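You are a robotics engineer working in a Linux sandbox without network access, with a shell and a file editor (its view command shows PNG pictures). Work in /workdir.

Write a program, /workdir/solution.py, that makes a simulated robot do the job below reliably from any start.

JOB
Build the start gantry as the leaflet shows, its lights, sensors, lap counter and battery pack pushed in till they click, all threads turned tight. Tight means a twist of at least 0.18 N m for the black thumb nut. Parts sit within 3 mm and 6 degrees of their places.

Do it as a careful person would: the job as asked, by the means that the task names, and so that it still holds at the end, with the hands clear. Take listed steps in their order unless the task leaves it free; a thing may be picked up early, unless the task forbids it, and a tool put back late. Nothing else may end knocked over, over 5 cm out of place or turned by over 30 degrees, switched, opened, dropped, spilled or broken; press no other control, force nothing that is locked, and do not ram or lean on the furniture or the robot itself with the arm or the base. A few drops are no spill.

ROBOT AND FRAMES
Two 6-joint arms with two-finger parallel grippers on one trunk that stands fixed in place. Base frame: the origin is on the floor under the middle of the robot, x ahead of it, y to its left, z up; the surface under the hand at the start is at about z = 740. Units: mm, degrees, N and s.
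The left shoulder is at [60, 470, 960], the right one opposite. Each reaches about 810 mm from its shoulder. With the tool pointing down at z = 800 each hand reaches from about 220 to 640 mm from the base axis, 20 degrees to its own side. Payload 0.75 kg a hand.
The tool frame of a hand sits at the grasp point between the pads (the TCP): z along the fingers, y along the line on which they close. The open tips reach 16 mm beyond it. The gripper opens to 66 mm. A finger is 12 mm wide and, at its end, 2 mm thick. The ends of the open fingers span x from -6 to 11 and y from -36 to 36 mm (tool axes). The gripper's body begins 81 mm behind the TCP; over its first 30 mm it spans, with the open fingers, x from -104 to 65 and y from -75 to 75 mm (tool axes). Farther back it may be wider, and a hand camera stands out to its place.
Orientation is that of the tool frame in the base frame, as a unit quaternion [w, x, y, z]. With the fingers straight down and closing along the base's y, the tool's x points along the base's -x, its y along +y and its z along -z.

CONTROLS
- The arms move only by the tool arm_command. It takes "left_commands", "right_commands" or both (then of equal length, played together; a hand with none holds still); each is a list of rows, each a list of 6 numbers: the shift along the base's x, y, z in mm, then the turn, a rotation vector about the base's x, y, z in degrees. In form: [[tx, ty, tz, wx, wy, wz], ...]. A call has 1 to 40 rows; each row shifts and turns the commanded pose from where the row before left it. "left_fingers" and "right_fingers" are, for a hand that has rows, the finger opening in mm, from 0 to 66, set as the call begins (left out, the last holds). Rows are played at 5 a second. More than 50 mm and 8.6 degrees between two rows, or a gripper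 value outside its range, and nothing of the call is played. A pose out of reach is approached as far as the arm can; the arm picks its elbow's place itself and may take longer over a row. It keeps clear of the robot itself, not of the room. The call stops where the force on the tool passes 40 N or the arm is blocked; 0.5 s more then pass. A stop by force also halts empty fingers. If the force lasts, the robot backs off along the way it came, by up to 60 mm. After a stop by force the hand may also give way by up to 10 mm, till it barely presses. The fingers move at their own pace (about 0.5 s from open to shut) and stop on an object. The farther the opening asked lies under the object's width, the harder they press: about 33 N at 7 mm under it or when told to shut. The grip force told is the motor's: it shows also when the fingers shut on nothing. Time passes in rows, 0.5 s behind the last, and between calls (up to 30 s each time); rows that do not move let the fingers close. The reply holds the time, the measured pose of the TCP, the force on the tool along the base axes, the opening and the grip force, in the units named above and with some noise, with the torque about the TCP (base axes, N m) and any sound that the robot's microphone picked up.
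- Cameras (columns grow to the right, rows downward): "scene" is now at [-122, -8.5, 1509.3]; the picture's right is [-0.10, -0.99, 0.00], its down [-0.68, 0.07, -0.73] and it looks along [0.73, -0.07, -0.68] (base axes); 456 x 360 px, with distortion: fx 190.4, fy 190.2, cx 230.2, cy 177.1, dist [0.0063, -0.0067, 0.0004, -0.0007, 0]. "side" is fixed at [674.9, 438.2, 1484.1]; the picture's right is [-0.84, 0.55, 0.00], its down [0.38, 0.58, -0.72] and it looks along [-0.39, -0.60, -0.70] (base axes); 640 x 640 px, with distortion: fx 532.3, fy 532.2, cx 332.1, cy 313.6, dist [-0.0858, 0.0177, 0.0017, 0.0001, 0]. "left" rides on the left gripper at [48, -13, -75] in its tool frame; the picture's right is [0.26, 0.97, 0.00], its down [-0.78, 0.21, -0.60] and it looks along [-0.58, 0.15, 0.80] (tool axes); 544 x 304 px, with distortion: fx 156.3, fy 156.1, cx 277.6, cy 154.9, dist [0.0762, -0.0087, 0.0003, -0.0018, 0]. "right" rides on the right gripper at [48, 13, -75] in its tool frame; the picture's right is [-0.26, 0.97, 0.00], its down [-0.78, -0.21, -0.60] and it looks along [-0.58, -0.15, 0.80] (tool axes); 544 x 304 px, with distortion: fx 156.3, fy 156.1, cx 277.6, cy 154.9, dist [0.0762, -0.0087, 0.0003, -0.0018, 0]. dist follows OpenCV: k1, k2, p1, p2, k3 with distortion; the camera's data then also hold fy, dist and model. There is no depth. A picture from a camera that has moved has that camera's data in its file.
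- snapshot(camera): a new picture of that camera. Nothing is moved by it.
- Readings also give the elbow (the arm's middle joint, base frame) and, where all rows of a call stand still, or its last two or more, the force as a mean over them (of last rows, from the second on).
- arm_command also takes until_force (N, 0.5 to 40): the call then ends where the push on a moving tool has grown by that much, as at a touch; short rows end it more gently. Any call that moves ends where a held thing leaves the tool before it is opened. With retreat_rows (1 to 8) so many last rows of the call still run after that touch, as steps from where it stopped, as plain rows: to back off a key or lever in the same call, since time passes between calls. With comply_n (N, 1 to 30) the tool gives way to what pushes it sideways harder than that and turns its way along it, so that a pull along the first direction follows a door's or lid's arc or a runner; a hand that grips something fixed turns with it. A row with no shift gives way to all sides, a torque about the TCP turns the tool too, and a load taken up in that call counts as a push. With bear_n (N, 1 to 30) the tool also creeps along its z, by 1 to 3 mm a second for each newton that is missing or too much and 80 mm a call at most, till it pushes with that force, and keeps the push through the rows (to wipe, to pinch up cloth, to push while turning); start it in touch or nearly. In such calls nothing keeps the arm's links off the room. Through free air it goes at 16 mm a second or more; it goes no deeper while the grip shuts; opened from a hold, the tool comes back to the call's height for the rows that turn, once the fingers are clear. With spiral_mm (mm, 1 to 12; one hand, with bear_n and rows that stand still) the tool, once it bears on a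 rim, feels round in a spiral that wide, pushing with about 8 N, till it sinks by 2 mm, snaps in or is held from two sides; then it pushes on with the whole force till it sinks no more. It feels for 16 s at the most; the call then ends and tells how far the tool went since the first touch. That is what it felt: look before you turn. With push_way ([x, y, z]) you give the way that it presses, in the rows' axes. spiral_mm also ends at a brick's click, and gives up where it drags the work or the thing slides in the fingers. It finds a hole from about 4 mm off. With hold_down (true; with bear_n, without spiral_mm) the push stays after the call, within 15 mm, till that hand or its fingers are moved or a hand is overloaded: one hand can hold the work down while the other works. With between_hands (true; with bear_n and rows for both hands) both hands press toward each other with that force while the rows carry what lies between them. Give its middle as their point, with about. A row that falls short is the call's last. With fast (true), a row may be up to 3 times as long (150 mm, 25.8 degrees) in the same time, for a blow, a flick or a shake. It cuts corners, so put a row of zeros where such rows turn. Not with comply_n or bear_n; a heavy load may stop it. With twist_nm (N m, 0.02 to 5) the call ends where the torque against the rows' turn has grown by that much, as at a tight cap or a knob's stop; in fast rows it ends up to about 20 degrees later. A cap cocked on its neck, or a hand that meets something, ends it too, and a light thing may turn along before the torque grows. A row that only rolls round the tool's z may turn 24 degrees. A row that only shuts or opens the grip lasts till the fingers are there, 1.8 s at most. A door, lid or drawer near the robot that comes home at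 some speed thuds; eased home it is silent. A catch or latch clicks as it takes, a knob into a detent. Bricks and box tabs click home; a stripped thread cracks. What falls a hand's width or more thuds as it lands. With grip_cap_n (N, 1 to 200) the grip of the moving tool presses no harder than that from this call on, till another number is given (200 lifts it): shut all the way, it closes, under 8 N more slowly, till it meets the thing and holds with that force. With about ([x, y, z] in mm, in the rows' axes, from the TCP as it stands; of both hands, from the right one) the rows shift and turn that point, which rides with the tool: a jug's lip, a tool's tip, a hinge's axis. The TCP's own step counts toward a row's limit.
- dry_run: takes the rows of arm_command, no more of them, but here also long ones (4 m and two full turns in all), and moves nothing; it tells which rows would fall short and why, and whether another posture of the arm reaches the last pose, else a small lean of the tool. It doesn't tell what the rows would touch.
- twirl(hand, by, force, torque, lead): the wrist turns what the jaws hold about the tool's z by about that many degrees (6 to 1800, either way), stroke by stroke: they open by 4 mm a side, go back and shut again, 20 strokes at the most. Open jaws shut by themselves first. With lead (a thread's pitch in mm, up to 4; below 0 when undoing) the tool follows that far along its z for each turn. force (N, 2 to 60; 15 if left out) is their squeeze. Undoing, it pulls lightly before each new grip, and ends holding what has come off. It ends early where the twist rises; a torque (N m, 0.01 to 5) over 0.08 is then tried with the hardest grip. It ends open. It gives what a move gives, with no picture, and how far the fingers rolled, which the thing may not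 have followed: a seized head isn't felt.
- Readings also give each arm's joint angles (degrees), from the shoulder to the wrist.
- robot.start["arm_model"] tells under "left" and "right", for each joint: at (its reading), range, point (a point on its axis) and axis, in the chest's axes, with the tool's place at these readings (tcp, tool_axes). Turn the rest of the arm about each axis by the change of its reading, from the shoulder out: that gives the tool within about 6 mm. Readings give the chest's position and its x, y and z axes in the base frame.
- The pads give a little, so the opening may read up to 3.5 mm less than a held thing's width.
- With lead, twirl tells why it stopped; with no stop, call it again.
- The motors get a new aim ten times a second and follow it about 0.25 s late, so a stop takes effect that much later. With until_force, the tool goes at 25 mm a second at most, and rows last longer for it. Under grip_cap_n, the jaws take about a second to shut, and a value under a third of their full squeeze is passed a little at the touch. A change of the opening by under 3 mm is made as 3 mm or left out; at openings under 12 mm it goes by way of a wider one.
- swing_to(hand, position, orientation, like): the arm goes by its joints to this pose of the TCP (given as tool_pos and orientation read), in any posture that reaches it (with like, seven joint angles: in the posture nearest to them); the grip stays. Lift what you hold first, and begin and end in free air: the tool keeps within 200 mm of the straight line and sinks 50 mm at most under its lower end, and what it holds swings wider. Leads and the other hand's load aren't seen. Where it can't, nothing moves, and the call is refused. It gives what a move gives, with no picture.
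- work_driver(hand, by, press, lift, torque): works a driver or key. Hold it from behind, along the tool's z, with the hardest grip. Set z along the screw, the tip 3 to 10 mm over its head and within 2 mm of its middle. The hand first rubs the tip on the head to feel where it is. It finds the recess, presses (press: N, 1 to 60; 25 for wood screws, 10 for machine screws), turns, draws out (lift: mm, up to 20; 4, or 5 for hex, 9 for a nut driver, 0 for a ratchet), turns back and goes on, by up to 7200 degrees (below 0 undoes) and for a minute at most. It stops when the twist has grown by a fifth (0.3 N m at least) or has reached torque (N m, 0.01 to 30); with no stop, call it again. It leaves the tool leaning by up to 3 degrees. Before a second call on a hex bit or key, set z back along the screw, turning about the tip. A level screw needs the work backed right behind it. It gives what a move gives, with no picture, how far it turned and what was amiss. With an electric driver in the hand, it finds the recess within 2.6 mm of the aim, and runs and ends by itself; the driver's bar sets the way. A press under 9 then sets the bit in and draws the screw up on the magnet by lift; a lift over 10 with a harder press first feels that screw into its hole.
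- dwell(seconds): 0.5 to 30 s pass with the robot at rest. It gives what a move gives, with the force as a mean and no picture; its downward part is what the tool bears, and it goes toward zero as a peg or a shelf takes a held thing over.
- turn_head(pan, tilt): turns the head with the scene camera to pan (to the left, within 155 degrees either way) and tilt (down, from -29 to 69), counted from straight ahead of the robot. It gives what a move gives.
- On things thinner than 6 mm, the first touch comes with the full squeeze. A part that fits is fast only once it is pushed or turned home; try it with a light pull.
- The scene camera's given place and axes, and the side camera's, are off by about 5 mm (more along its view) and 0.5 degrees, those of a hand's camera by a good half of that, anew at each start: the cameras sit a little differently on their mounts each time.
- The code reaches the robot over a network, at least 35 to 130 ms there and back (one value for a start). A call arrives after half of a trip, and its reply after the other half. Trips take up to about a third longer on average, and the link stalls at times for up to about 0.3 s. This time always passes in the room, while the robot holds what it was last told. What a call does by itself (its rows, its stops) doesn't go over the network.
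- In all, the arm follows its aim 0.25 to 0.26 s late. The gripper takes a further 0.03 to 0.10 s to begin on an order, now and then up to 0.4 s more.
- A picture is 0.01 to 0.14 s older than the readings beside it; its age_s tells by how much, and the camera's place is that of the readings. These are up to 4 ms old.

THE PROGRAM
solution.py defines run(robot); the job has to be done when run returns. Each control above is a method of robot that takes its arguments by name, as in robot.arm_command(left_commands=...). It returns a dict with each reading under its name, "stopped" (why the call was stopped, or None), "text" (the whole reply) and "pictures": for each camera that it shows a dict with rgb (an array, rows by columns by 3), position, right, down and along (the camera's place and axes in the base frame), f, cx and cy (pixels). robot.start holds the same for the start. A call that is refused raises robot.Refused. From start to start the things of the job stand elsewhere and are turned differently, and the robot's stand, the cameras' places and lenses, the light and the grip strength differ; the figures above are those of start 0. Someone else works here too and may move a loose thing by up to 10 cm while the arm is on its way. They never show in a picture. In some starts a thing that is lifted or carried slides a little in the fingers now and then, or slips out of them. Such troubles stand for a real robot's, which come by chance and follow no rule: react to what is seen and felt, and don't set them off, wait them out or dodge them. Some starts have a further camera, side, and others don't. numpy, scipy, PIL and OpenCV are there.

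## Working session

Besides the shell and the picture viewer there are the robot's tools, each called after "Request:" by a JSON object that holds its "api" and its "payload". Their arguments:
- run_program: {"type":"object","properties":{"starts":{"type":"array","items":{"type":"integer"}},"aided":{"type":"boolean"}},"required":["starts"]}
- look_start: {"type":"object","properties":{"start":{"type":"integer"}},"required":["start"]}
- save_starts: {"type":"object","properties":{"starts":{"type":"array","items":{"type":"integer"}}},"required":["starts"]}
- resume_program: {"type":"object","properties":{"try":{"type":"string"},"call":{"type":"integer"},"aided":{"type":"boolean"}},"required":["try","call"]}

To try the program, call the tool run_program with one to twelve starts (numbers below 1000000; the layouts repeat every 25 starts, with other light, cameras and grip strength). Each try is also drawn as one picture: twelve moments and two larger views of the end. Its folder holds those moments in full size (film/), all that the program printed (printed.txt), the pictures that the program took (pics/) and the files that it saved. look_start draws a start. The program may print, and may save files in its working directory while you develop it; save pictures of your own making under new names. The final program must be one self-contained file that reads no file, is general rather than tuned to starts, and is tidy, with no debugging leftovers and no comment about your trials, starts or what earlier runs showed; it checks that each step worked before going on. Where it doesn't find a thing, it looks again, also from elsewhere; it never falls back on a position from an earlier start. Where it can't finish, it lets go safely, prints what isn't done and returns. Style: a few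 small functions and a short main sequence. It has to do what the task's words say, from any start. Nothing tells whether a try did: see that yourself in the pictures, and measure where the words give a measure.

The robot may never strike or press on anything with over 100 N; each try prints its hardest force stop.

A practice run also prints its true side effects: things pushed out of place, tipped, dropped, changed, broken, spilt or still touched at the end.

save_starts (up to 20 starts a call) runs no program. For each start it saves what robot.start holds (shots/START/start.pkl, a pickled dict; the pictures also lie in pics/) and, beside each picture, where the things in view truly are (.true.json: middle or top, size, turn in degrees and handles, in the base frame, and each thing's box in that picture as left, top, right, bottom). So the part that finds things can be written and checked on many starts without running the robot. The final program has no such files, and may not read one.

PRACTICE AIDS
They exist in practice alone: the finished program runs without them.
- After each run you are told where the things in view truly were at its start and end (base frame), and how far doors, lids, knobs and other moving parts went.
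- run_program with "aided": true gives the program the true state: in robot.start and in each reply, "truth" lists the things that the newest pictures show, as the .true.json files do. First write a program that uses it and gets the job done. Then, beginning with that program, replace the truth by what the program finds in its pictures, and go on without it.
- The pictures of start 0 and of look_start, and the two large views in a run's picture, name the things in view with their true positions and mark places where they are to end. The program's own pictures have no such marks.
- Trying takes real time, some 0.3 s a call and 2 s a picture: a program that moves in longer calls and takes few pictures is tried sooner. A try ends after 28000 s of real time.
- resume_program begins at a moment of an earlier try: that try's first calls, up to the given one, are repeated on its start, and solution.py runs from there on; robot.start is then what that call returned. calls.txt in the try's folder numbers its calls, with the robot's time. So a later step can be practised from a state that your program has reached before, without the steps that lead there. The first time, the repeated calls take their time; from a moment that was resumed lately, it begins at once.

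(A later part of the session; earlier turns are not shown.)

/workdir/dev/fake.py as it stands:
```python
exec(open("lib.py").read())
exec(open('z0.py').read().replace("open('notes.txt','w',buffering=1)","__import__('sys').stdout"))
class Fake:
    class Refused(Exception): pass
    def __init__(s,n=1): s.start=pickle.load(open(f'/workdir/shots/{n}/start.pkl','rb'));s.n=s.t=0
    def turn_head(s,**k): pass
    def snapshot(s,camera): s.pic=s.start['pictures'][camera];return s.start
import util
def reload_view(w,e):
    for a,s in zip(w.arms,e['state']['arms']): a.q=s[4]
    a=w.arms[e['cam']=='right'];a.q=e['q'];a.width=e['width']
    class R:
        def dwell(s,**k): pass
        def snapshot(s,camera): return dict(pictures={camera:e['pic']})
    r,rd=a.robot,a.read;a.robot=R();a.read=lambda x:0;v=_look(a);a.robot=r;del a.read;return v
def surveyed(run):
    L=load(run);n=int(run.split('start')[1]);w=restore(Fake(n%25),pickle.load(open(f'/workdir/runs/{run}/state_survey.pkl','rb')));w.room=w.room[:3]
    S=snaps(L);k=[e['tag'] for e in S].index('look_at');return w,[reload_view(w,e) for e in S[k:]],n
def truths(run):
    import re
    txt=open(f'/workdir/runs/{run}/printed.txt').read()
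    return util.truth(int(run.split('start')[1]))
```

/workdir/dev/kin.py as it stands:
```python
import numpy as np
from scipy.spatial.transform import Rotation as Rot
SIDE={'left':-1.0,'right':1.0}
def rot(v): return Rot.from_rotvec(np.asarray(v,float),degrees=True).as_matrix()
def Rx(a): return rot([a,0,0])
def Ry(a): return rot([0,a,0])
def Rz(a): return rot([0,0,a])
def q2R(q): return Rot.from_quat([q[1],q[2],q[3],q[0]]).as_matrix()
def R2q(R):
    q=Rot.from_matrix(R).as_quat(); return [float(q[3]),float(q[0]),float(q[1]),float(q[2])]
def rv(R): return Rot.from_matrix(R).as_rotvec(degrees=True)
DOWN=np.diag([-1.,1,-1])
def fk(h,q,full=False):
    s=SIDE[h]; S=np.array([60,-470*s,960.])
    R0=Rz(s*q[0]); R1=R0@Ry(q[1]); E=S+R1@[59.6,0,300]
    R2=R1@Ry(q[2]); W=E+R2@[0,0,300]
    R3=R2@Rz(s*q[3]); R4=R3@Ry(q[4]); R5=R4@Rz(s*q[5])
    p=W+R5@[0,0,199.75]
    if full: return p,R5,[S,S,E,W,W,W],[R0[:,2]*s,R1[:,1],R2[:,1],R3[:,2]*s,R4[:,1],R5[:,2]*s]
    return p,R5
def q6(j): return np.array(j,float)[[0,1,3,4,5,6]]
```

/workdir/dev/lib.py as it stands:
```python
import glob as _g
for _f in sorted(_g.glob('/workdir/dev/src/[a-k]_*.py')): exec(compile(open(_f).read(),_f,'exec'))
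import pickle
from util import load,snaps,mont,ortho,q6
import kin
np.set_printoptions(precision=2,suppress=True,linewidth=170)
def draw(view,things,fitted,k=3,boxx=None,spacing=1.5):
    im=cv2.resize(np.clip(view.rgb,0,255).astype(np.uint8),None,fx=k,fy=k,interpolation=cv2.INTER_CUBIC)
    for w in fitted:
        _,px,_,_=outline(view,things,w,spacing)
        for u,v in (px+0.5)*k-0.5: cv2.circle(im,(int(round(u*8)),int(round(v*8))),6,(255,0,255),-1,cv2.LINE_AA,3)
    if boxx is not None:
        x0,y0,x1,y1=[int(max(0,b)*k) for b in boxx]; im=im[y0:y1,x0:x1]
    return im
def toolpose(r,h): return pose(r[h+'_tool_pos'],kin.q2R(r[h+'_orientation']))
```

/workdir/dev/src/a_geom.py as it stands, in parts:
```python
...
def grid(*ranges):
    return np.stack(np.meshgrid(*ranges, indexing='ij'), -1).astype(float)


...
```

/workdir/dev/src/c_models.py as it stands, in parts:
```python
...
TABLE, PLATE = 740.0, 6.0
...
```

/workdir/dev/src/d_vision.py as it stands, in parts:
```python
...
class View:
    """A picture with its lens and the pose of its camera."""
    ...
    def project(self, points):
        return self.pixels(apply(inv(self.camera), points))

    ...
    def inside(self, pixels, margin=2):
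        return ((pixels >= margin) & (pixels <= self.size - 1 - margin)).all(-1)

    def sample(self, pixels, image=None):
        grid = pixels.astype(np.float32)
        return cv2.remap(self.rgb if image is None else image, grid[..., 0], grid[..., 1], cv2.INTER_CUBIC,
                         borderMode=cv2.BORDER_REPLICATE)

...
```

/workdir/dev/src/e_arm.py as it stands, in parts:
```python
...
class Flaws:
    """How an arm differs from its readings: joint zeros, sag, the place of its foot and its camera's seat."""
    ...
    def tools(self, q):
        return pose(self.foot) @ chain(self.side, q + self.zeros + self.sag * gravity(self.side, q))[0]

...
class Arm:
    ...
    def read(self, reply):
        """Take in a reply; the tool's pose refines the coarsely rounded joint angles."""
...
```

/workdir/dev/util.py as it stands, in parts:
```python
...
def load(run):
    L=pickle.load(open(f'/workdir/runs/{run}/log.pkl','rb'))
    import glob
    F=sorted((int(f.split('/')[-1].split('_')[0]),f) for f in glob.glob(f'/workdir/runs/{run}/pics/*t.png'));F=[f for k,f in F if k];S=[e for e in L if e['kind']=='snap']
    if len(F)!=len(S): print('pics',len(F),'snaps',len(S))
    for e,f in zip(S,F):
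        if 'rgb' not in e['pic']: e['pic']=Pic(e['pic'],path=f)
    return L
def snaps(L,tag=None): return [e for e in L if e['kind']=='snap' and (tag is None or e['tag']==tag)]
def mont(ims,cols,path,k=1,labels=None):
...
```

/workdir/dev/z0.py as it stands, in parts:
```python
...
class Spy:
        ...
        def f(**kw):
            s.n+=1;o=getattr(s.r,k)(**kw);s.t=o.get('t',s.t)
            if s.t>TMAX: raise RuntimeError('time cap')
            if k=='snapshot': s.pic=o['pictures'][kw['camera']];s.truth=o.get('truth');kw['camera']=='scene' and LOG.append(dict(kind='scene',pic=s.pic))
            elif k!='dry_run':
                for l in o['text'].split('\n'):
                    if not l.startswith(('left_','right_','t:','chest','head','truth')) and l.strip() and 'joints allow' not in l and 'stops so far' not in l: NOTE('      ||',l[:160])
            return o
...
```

View /workdir/v/a.png

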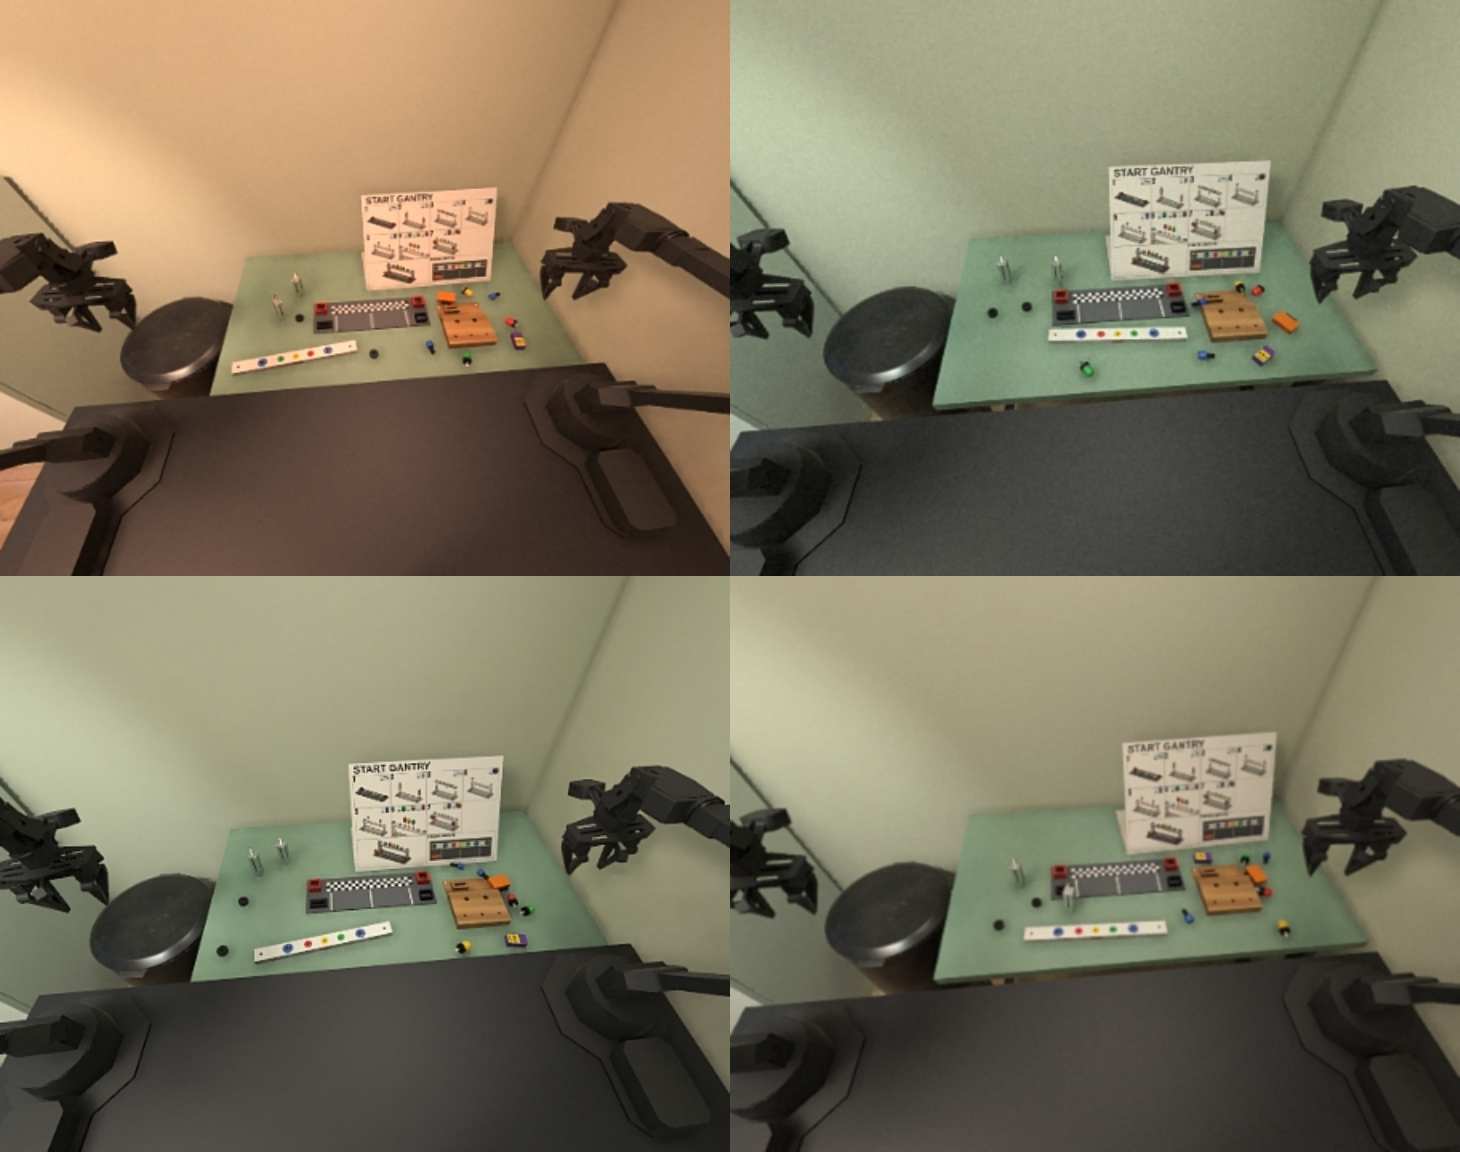

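Request:
{"api": "save_starts", "payload": {"starts": [198,200,201,202,203,204,205,206,207,208,209,210,211,212,213,214,215,216,217,218]}}

```text
shots/198: start.pkl, pics/000_scene.true.json, pics/000_right.true.json, pics/000_left.true.json, pics/000_side.true.json
shots/200: start.pkl, pics/000_scene.true.json, pics/000_right.true.json, pics/000_left.true.json, pics/000_side.true.json
shots/201: start.pkl, pics/000_scene.true.json, pics/000_right.true.json, pics/000_left.true.json, pics/000_side.true.json
shots/202: start.pkl, pics/000_scene.true.json, pics/000_right.true.json, pics/000_left.true.json, pics/000_side.true.json
shots/203: start.pkl, pics/000_scene.true.json, pics/000_right.true.json, pics/000_left.true.json, pics/000_side.true.json
shots/204: start.pkl, pics/000_scene.true.json, pics/000_right.true.json, pics/000_left.true.json, pics/000_side.true.json
shots/205: start.pkl, pics/000_scene.true.json, pics/000_right.true.json, pics/000_left.true.json, pics/000_side.true.json
shots/206: start.pkl, pics/000_scene.true.json, pics/000_right.true.json, pics/000_left.true.json, pics/000_side.true.json
shots/207: start.pkl, pics/000_scene.true.json, pics/000_right.true.json, pics/000_left.true.json, pics/000_side.true.json
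shots/208: start.pkl, pics/000_scene.true.json, pics/000_right.true.json, pics/000_left.true.json, pics/000_side.true.json
shots/209: start.pkl, pics/000_scene.true.json, pics/000_right.true.json, pics/000_left.true.json, pics/000_side.true.json
shots/210: start.pkl, pics/000_scene.true.json, pics/000_right.true.json, pics/000_left.true.json, pics/000_side.true.json
shots/211: start.pkl, pics/000_scene.true.json, pics/000_right.true.json, pics/000_left.true.json, pics/000_side.true.json
shots/212: start.pkl, pics/000_scene.true.json, pics/000_right.true.json, pics/000_left.true.json, pics/000_side.true.json
shots/213: start.pkl, pics/000_scene.true.json, pics/000_right.true.json, pics/000_left.true.json, pics/000_side.true.json
shots/214: start.pkl, pics/000_scene.true.json, pics/000_right.true.json, pics/000_left.true.json, pics/000_side.true.json
shots/215: start.pkl, pics/000_scene.true.json, pics/000_right.true.json, pics/000_left.true.json, pics/000_side.true.json
shots/216: start.pkl, pics/000_scene.true.json, pics/000_right.true.json, pics/000_left.true.json, pics/000_side.true.json
shots/217: start.pkl, pics/000_scene.true.json, pics/000_right.true.json, pics/000_left.true.json, pics/000_side.true.json
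shots/218: start.pkl, pics/000_scene.true.json, pics/000_right.true.json, pics/000_left.true.json, pics/000_side.true.json
```

Request:
{"api": "save_starts", "payload": {"starts": [219,220,221,222,223,224,225,226,227,228,229,230,231,232,233,234,235,236,237,238]}}

```text
shots/219: start.pkl, pics/000_scene.true.json, pics/000_right.true.json, pics/000_left.true.json, pics/000_side.true.json
shots/220: start.pkl, pics/000_scene.true.json, pics/000_right.true.json, pics/000_left.true.json, pics/000_side.true.json
shots/221: start.pkl, pics/000_scene.true.json, pics/000_right.true.json, pics/000_left.true.json, pics/000_side.true.json
shots/222: start.pkl, pics/000_scene.true.json, pics/000_right.true.json, pics/000_left.true.json, pics/000_side.true.json
shots/223: start.pkl, pics/000_scene.true.json, pics/000_right.true.json, pics/000_left.true.json, pics/000_side.true.json
shots/224: start.pkl, pics/000_scene.true.json, pics/000_right.true.json, pics/000_left.true.json, pics/000_side.true.json
shots/225: start.pkl, pics/000_scene.true.json, pics/000_right.true.json, pics/000_left.true.json, pics/000_side.true.json
shots/226: start.pkl, pics/000_scene.true.json, pics/000_right.true.json, pics/000_left.true.json, pics/000_side.true.json
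shots/227: start.pkl, pics/000_scene.true.json, pics/000_right.true.json, pics/000_left.true.json, pics/000_side.true.json
shots/228: start.pkl, pics/000_scene.true.json, pics/000_right.true.json, pics/000_left.true.json, pics/000_side.true.json
shots/229: start.pkl, pics/000_scene.true.json, pics/000_right.true.json, pics/000_left.true.json, pics/000_side.true.json
shots/230: start.pkl, pics/000_scene.true.json, pics/000_right.true.json, pics/000_left.true.json, pics/000_side.true.json
shots/231: start.pkl, pics/000_scene.true.json, pics/000_right.true.json, pics/000_left.true.json, pics/000_side.true.json
shots/232: start.pkl, pics/000_scene.true.json, pics/000_right.true.json, pics/000_left.true.json, pics/000_side.true.json
shots/233: start.pkl, pics/000_scene.true.json, pics/000_right.true.json, pics/000_left.true.json, pics/000_side.true.json
shots/234: start.pkl, pics/000_scene.true.json, pics/000_right.true.json, pics/000_left.true.json, pics/000_side.true.json
shots/235: start.pkl, pics/000_scene.true.json, pics/000_right.true.json, pics/000_left.true.json, pics/000_side.true.json
shots/236: start.pkl, pics/000_scene.true.json, pics/000_right.true.json, pics/000_left.true.json, pics/000_side.true.json
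shots/237: start.pkl, pics/000_scene.true.json, pics/000_right.true.json, pics/000_left.true.json, pics/000_side.true.json
shots/238: start.pkl, pics/000_scene.true.json, pics/000_right.true.json, pics/000_left.true.json, pics/000_side.true.json
```

Request:
{"api": "save_starts", "payload": {"starts": [239,240,241,242,243,244,245,246,247,248,249,250,251,252,253,254,255,256,257,258]}}

```text
shots/239: start.pkl, pics/000_scene.true.json, pics/000_right.true.json, pics/000_left.true.json, pics/000_side.true.json
shots/240: start.pkl, pics/000_scene.true.json, pics/000_right.true.json, pics/000_left.true.json, pics/000_side.true.json
shots/241: start.pkl, pics/000_scene.true.json, pics/000_right.true.json, pics/000_left.true.json, pics/000_side.true.json
shots/242: start.pkl, pics/000_scene.true.json, pics/000_right.true.json, pics/000_left.true.json, pics/000_side.true.json
shots/243: start.pkl, pics/000_scene.true.json, pics/000_right.true.json, pics/000_left.true.json, pics/000_side.true.json
shots/244: start.pkl, pics/000_scene.true.json, pics/000_right.true.json, pics/000_left.true.json, pics/000_side.true.json
shots/245: start.pkl, pics/000_scene.true.json, pics/000_right.true.json, pics/000_left.true.json, pics/000_side.true.json
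shots/246: start.pkl, pics/000_scene.true.json, pics/000_right.true.json, pics/000_left.true.json, pics/000_side.true.json
shots/247: start.pkl, pics/000_scene.true.json, pics/000_right.true.json, pics/000_left.true.json, pics/000_side.true.json
shots/248: start.pkl, pics/000_scene.true.json, pics/000_right.true.json, pics/000_left.true.json, pics/000_side.true.json
shots/249: start.pkl, pics/000_scene.true.json, pics/000_right.true.json, pics/000_left.true.json, pics/000_side.true.json
shots/250: start.pkl, pics/000_scene.true.json, pics/000_right.true.json, pics/000_left.true.json, pics/000_side.true.json
shots/251: start.pkl, pics/000_scene.true.json, pics/000_right.true.json, pics/000_left.true.json, pics/000_side.true.json
shots/252: start.pkl, pics/000_scene.true.json, pics/000_right.true.json, pics/000_left.true.json, pics/000_side.true.json
shots/253: start.pkl, pics/000_scene.true.json, pics/000_right.true.json, pics/000_left.true.json, pics/000_side.true.json
shots/254: start.pkl, pics/000_scene.true.json, pics/000_right.true.json, pics/000_left.true.json, pics/000_side.true.json
shots/255: start.pkl, pics/000_scene.true.json, pics/000_right.true.json, pics/000_left.true.json, pics/000_side.true.json
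shots/256: start.pkl, pics/000_scene.true.json, pics/000_right.true.json, pics/000_left.true.json, pics/000_side.true.json
shots/257: start.pkl, pics/000_scene.true.json, pics/000_right.true.json, pics/000_left.true.json, pics/000_side.true.json
shots/258: start.pkl, pics/000_scene.true.json, pics/000_right.true.json, pics/000_left.true.json, pics/000_side.true.json
```

Request:
{"api": "save_starts", "payload": {"starts": [259,260,261,262,263,264,265,266,267,268,269,270,271,272,273,274,275,276,277,278]}}

```text
shots/259: start.pkl, pics/000_scene.true.json, pics/000_right.true.json, pics/000_left.true.json, pics/000_side.true.json
shots/260: start.pkl, pics/000_scene.true.json, pics/000_right.true.json, pics/000_left.true.json, pics/000_side.true.json
shots/261: start.pkl, pics/000_scene.true.json, pics/000_right.true.json, pics/000_left.true.json, pics/000_side.true.json
shots/262: start.pkl, pics/000_scene.true.json, pics/000_right.true.json, pics/000_left.true.json, pics/000_side.true.json
shots/263: start.pkl, pics/000_scene.true.json, pics/000_right.true.json, pics/000_left.true.json, pics/000_side.true.json
shots/264: start.pkl, pics/000_scene.true.json, pics/000_right.true.json, pics/000_left.true.json, pics/000_side.true.json
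shots/265: start.pkl, pics/000_scene.true.json, pics/000_right.true.json, pics/000_left.true.json, pics/000_side.true.json
shots/266: start.pkl, pics/000_scene.true.json, pics/000_right.true.json, pics/000_left.true.json, pics/000_side.true.json
shots/267: start.pkl, pics/000_scene.true.json, pics/000_right.true.json, pics/000_left.true.json, pics/000_side.true.json
shots/268: start.pkl, pics/000_scene.true.json, pics/000_right.true.json, pics/000_left.true.json, pics/000_side.true.json
shots/269: start.pkl, pics/000_scene.true.json, pics/000_right.true.json, pics/000_left.true.json, pics/000_side.true.json
shots/270: start.pkl, pics/000_scene.true.json, pics/000_right.true.json, pics/000_left.true.json, pics/000_side.true.json
shots/271: start.pkl, pics/000_scene.true.json, pics/000_right.true.json, pics/000_left.true.json, pics/000_side.true.json
shots/272: start.pkl, pics/000_scene.true.json, pics/000_right.true.json, pics/000_left.true.json, pics/000_side.true.json
shots/273: start.pkl, pics/000_scene.true.json, pics/000_right.true.json, pics/000_left.true.json, pics/000_side.true.json
shots/274: start.pkl, pics/000_scene.true.json, pics/000_right.true.json, pics/000_left.true.json, pics/000_side.true.json
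shots/275: start.pkl, pics/000_scene.true.json, pics/000_right.true.json, pics/000_left.true.json, pics/000_side.true.json
shots/276: start.pkl, pics/000_scene.true.json, pics/000_right.true.json, pics/000_left.true.json, pics/000_side.true.json
shots/277: start.pkl, pics/000_scene.true.json, pics/000_right.true.json, pics/000_left.true.json, pics/000_side.true.json
shots/278: start.pkl, pics/000_scene.true.json, pics/000_right.true.json, pics/000_left.true.json, pics/000_side.true.json
```

```bash
cd /workdir/dev; cat > t65.py <<'E'
exec(open("lib.py").read())
import os
rows=[];P={}
for n in sorted(map(int,os.listdir('/workdir/shots'))):
    s=pickle.load(open(f'/workdir/shots/{n}/start.pkl','rb'));r=[]
    for c in ('scene','left','right'):
        v=View(s['pictures'][c]);pts=grid(np.arange(250,650,8),np.arange(-550,300,8),740).reshape(-1,3);px=v.project(pts);seen=v.sample(px[v.inside(px)][None])[0]
        seen=seen[seen[:,1]>50];g=np.log(np.maximum(seen,1))@[-.75,1,-.25];ref=np.percentile(g,80);m=np.median(seen[abs(g-ref)<0.07],0)
        r+=[m[0]/m[1],m[2]/m[1],m[1],np.mean(abs(g-ref)<0.07)]
    rows.append([n]+r);P[n]=s['pictures']
R=np.array(rows);print(len(R));print(np.percentile(R,[0,2,10,50,90,98,100],0)[:,1:])
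for k in (1,2,3):
    o=R[np.argsort(R[:,k])];print(o[:4]);print(o[-5:])
ns=[int(R[np.argsort(R[:,k])[j],0]) for k,j in[(1,-2),(1,-3),(1,0),(2,0),(2,-1),(3,0),(3,1),(3,-1),(7,0)]];print(ns)
mont([np.hstack([cv2.resize(P[n]['scene']['rgb'],(385,304)),P[n]['right']['rgb'][:,100:440]]) for n in ns],3,'../v/a.png',labels=list(map(str,ns)))
E
python t65.py
```

```text
105
[[  0.79   0.71 116.5    0.49   0.78   0.75 109.04   0.56   0.79   0.71  99.09   0.38]
 [  0.8    0.75 126.37   0.51   0.8    0.77 124.16   0.58   0.8    0.75 104.43   0.4 ]
 [  0.81   0.78 132.99   0.56   0.82   0.78 135.19   0.63   0.81   0.78 123.06   0.42]
 [  0.84   0.81 143.93   0.61   0.85   0.81 149.99   0.69   0.84   0.8  139.21   0.49]
 [  0.88   0.84 160.29   0.66   0.88   0.84 165.92   0.75   0.87   0.83 154.15   0.59]
 [  0.91   0.87 164.34   0.67   0.9    0.85 180.59   0.78   0.91   0.85 163.58   0.62]
 [  1.09   0.87 170.43   0.68   0.95   0.87 190.84   0.8    1.01   0.86 167.65   0.63]]
[[232.     0.79   0.83 116.5    0.61   0.85   0.82 123.85   0.75   0.84   0.82 123.46   0.38]
 [225.     0.79   0.87 158.96   0.64   0.81   0.86 140.62   0.77   0.83   0.84 136.85   0.57]
 [222.     0.79   0.84 141.64   0.66   0.82   0.82 136.23   0.75   0.83   0.82 151.82   0.49]
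 [249.     0.8    0.83 151.08   0.57   0.85   0.81 153.22   0.65   0.83   0.81 144.14   0.46]]
[[237.     0.9    0.75 140.01   0.63   0.82   0.82 149.92   0.68   0.83   0.81 110.55   0.47]
 [260.     0.91   0.75 133.99   0.57   0.88   0.77 154.24   0.61   0.85   0.79 131.93   0.45]
 [ 24.     0.91   0.75 146.41   0.59   0.85   0.8  165.89   0.62   0.84   0.8  146.77   0.47]
 [223.     0.91   0.75 135.53   0.61   0.85   0.77 190.84   0.64   0.86   0.78 140.91   0.5 ]
 [198.     1.09   0.71 133.06   0.6    0.88   0.81 144.04   0.66   1.01   0.71 126.53   0.54]]
[[198.     1.09   0.71 133.06   0.6    0.88   0.81 144.04   0.66   1.01   0.71 126.53   0.54]
 [237.     0.9    0.75 140.01   0.63   0.82   0.82 149.92   0.68   0.83   0.81 110.55   0.47]
 [260.     0.91   0.75 133.99   0.57   0.88   0.77 154.24   0.61   0.85   0.79 131.93   0.45]
 [223.     0.91   0.75 135.53   0.61   0.85   0.77 190.84   0.64   0.86   0.78 140.91   0.5 ]]
[[218.     0.84   0.85 131.76   0.63   0.84   0.84 148.2    0.64   0.85   0.8  121.5    0.42]
 [220.     0.81   0.85 133.15   0.67   0.88   0.8  151.95   0.73   0.87   0.79 128.47   0.58]
 [264.     0.86   0.87 134.85   0.65   0.85   0.81 142.8    0.71   0.85   0.82 143.07   0.55]
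 [239.     0.81   0.87 143.17   0.64   0.86   0.83 155.79   0.67   0.84   0.81 128.1    0.55]
 [225.     0.79   0.87 158.96   0.64   0.81   0.86 140.62   0.77   0.83   0.84 136.85   0.57]]
[[232.     0.79   0.83 116.5    0.61   0.85   0.82 123.85   0.75   0.84   0.82 123.46   0.38]
 [243.     0.84   0.8  120.23   0.57   0.84   0.8  142.73   0.66   0.91   0.74 142.54   0.45]
 [242.     0.82   0.84 126.29   0.62   0.81   0.84 164.02   0.69   0.84   0.83 135.26   0.53]
 [235.     0.89   0.8  127.3    0.56   0.85   0.83 163.37   0.65   0.85   0.81 119.5    0.48]]
[[  6.     0.83   0.83 163.2    0.6    0.87   0.83 183.2    0.64   0.87   0.81 160.69   0.49]
 [246.     0.85   0.81 164.24   0.58   0.82   0.82 110.3    0.68   0.83   0.8  156.2    0.43]
 [231.     0.89   0.79 164.35   0.6    0.89   0.79 160.71   0.71   0.87   0.79 143.27   0.45]
 [272.     0.86   0.81 165.48   0.65   0.85   0.82 166.37   0.75   0.87   0.81 148.98   0.48]
 [263.     0.86   0.83 170.43   0.63   0.85   0.84 176.68   0.75   0.87   0.83 157.66   0.53]]
[223, 24, 232, 198, 225, 232, 243, 263, 252]
```

View /workdir/v/a.png

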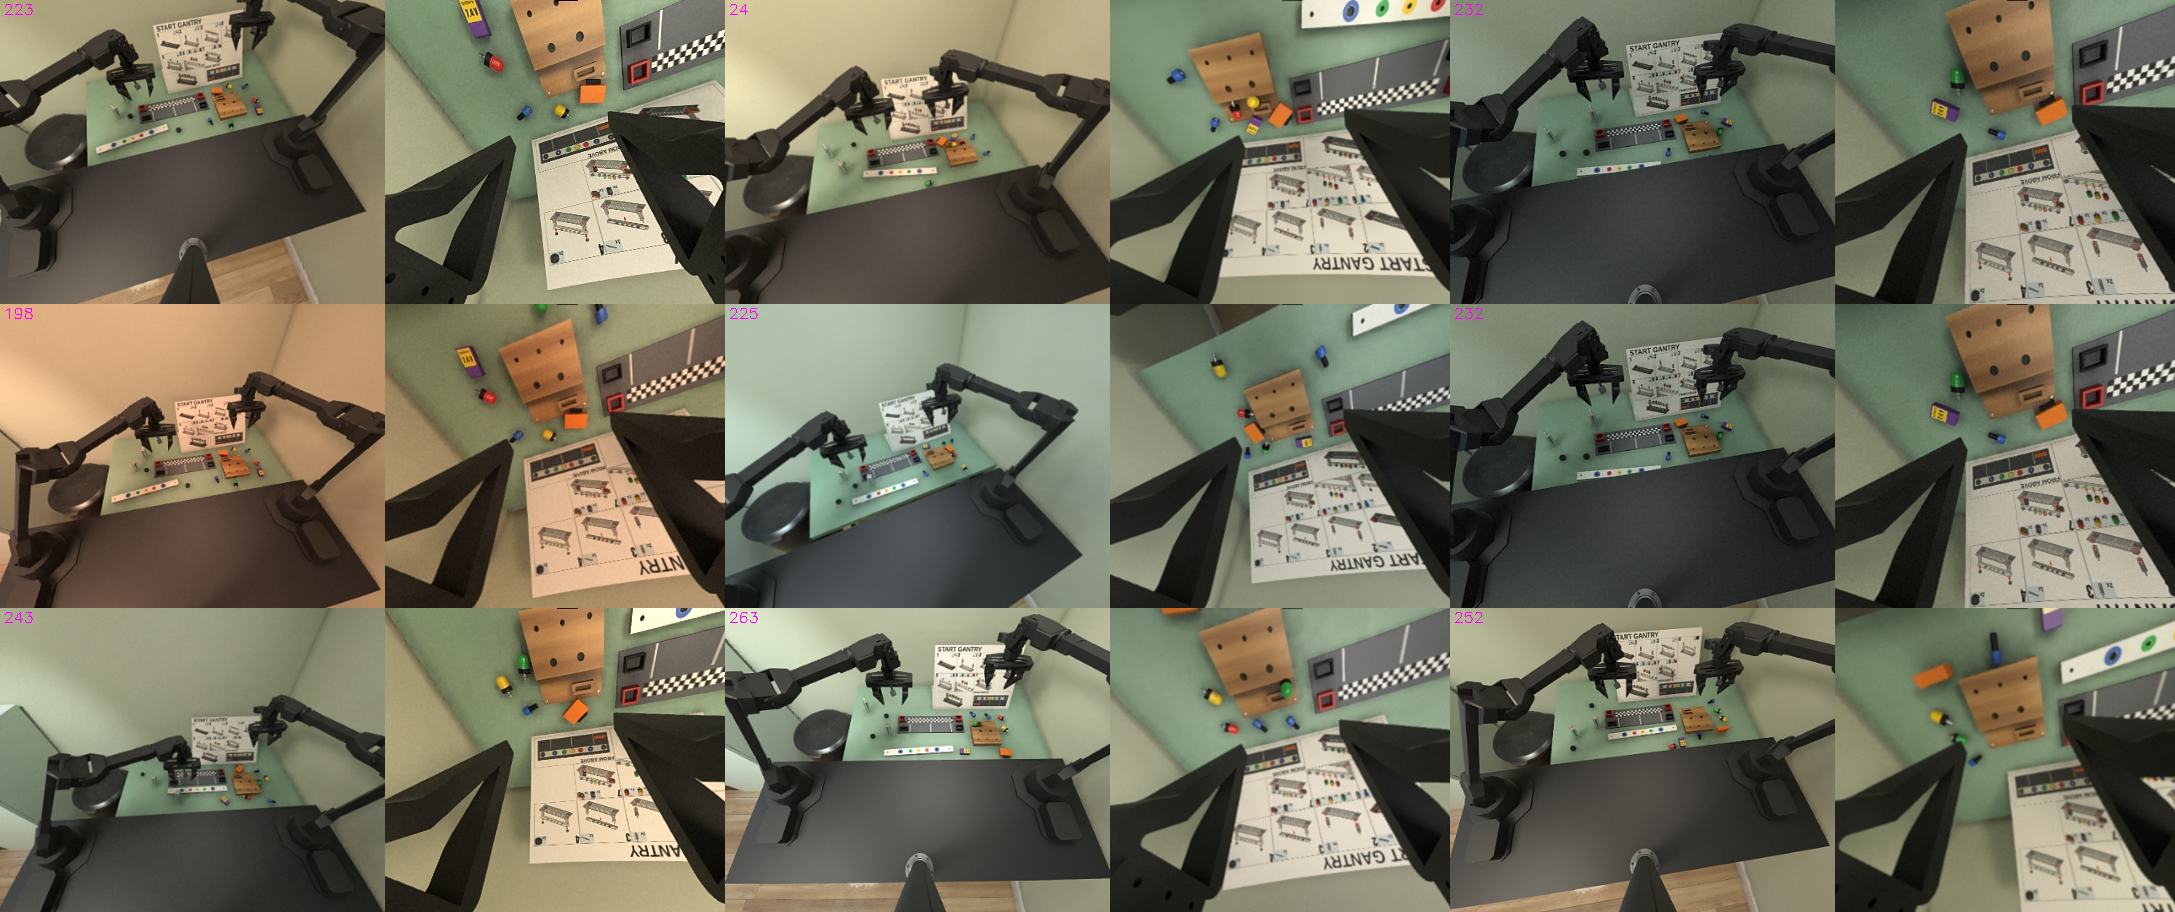

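```bash
cd /workdir/dev; cat > t66.py <<'E'
exec(open("fake.py").read())
import glob
out=[]
for r in sorted(glob.glob('/workdir/runs/02[67]_*')):
    run=r.split('/')[-1]
    S=snaps(load(run))
    for i,e in enumerate(S):
        st=e['state'];k=int(e['cam']=='right');f=Flaws(e['cam'],st['arms'][k][0]);v=View(e['pic'],f.tools(e['q'][None])[0]@f.mount)
        px=v.project(grid(*np.linspace(*st['bounds'], 80).T[:2], TABLE).reshape(-1, 3));seen=v.sample(px[v.inside(px)][None])[0]
        old=seen[(seen[:, 1] > 1.04 * np.maximum(seen[:, 0], seen[:, 2])) & (seen[:, 1] > 60)]
        seen=seen[seen[:,1]>60];g=np.log(np.maximum(seen,1))@[-.75,1,-.25];row=[]
        m0=np.median(old,0)
        for p in (75,85,92):
            m=np.median(seen[abs(g-np.percentile(g,p))<0.07],0);row+=[*(m/m[1]-m0/m0[1])[[0,2]],m[1]/m0[1]-1]
        # by mode among the greener half
        h,b=np.histogram(g,np.arange(-.3,.5,.02));
        out.append([int(run[-3:]),i,len(old)/len(seen),*row])
O=np.array(out);np.set_printoptions(precision=3);print(len(O));print(np.percentile(O[:,2:],[0,0.2,1,10,50,90,99,99.8,100],0))
print(O[np.argsort(O[:,2])[:10]])
E
python t66.py
```

```text
2919
[[ 0.002 -0.054 -0.043 -0.204 -0.078 -0.043 -0.155 -0.078 -0.043 -0.37 ]
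 [ 0.07  -0.015 -0.013 -0.032 -0.023 -0.012 -0.029 -0.033 -0.014 -0.033]
 [ 0.28  -0.008 -0.006 -0.008 -0.008 -0.006 -0.008 -0.011 -0.007 -0.009]
 [ 0.421 -0.002 -0.001 -0.002 -0.002 -0.001 -0.001 -0.002 -0.001 -0.001]
 [ 0.634  0.     0.     0.001 -0.     0.     0.001 -0.     0.     0.002]
 [ 0.865  0.003  0.003  0.008  0.003  0.003  0.009  0.003  0.003  0.01 ]
 [ 0.968  0.017  0.016  0.04   0.012  0.012  0.038  0.01   0.011  0.041]
 [ 0.991  0.189  0.098  0.212  0.149  0.086  0.147  0.069  0.052  0.111]
 [ 1.     0.549  0.392  0.577  0.547  0.389  0.576  0.749  0.339  0.577]]
[[169.    129.      0.002   0.046  -0.001   0.135   0.046  -0.001   0.131   0.049  -0.003   0.126]
 [164.    123.      0.01    0.164   0.062  -0.035   0.164   0.063  -0.034   0.162   0.064  -0.03 ]
 [192.    107.      0.043   0.427   0.339   0.577   0.427   0.339   0.576   0.426   0.339   0.577]
 [157.     99.      0.046   0.039  -0.      0.076   0.039  -0.      0.077   0.039  -0.      0.076]
 [196.     93.      0.061   0.066   0.026   0.15    0.066   0.026   0.151   0.055   0.011   0.093]
 [192.    108.      0.064   0.14    0.051  -0.028   0.139   0.051  -0.028   0.135   0.049  -0.035]
 [196.     92.      0.071   0.448   0.316   0.006   0.448   0.314   0.008   0.417   0.269  -0.37 ]
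 [169.    130.      0.077   0.145   0.057  -0.011   0.146   0.06   -0.019   0.141   0.024  -0.234]
 [169.    128.      0.087   0.549   0.392   0.257   0.547   0.389   0.259   0.749   0.078  -0.063]
 [196.     94.      0.098   0.189   0.09    0.242   0.189   0.09    0.242   0.001   0.001  -0.002]]
```

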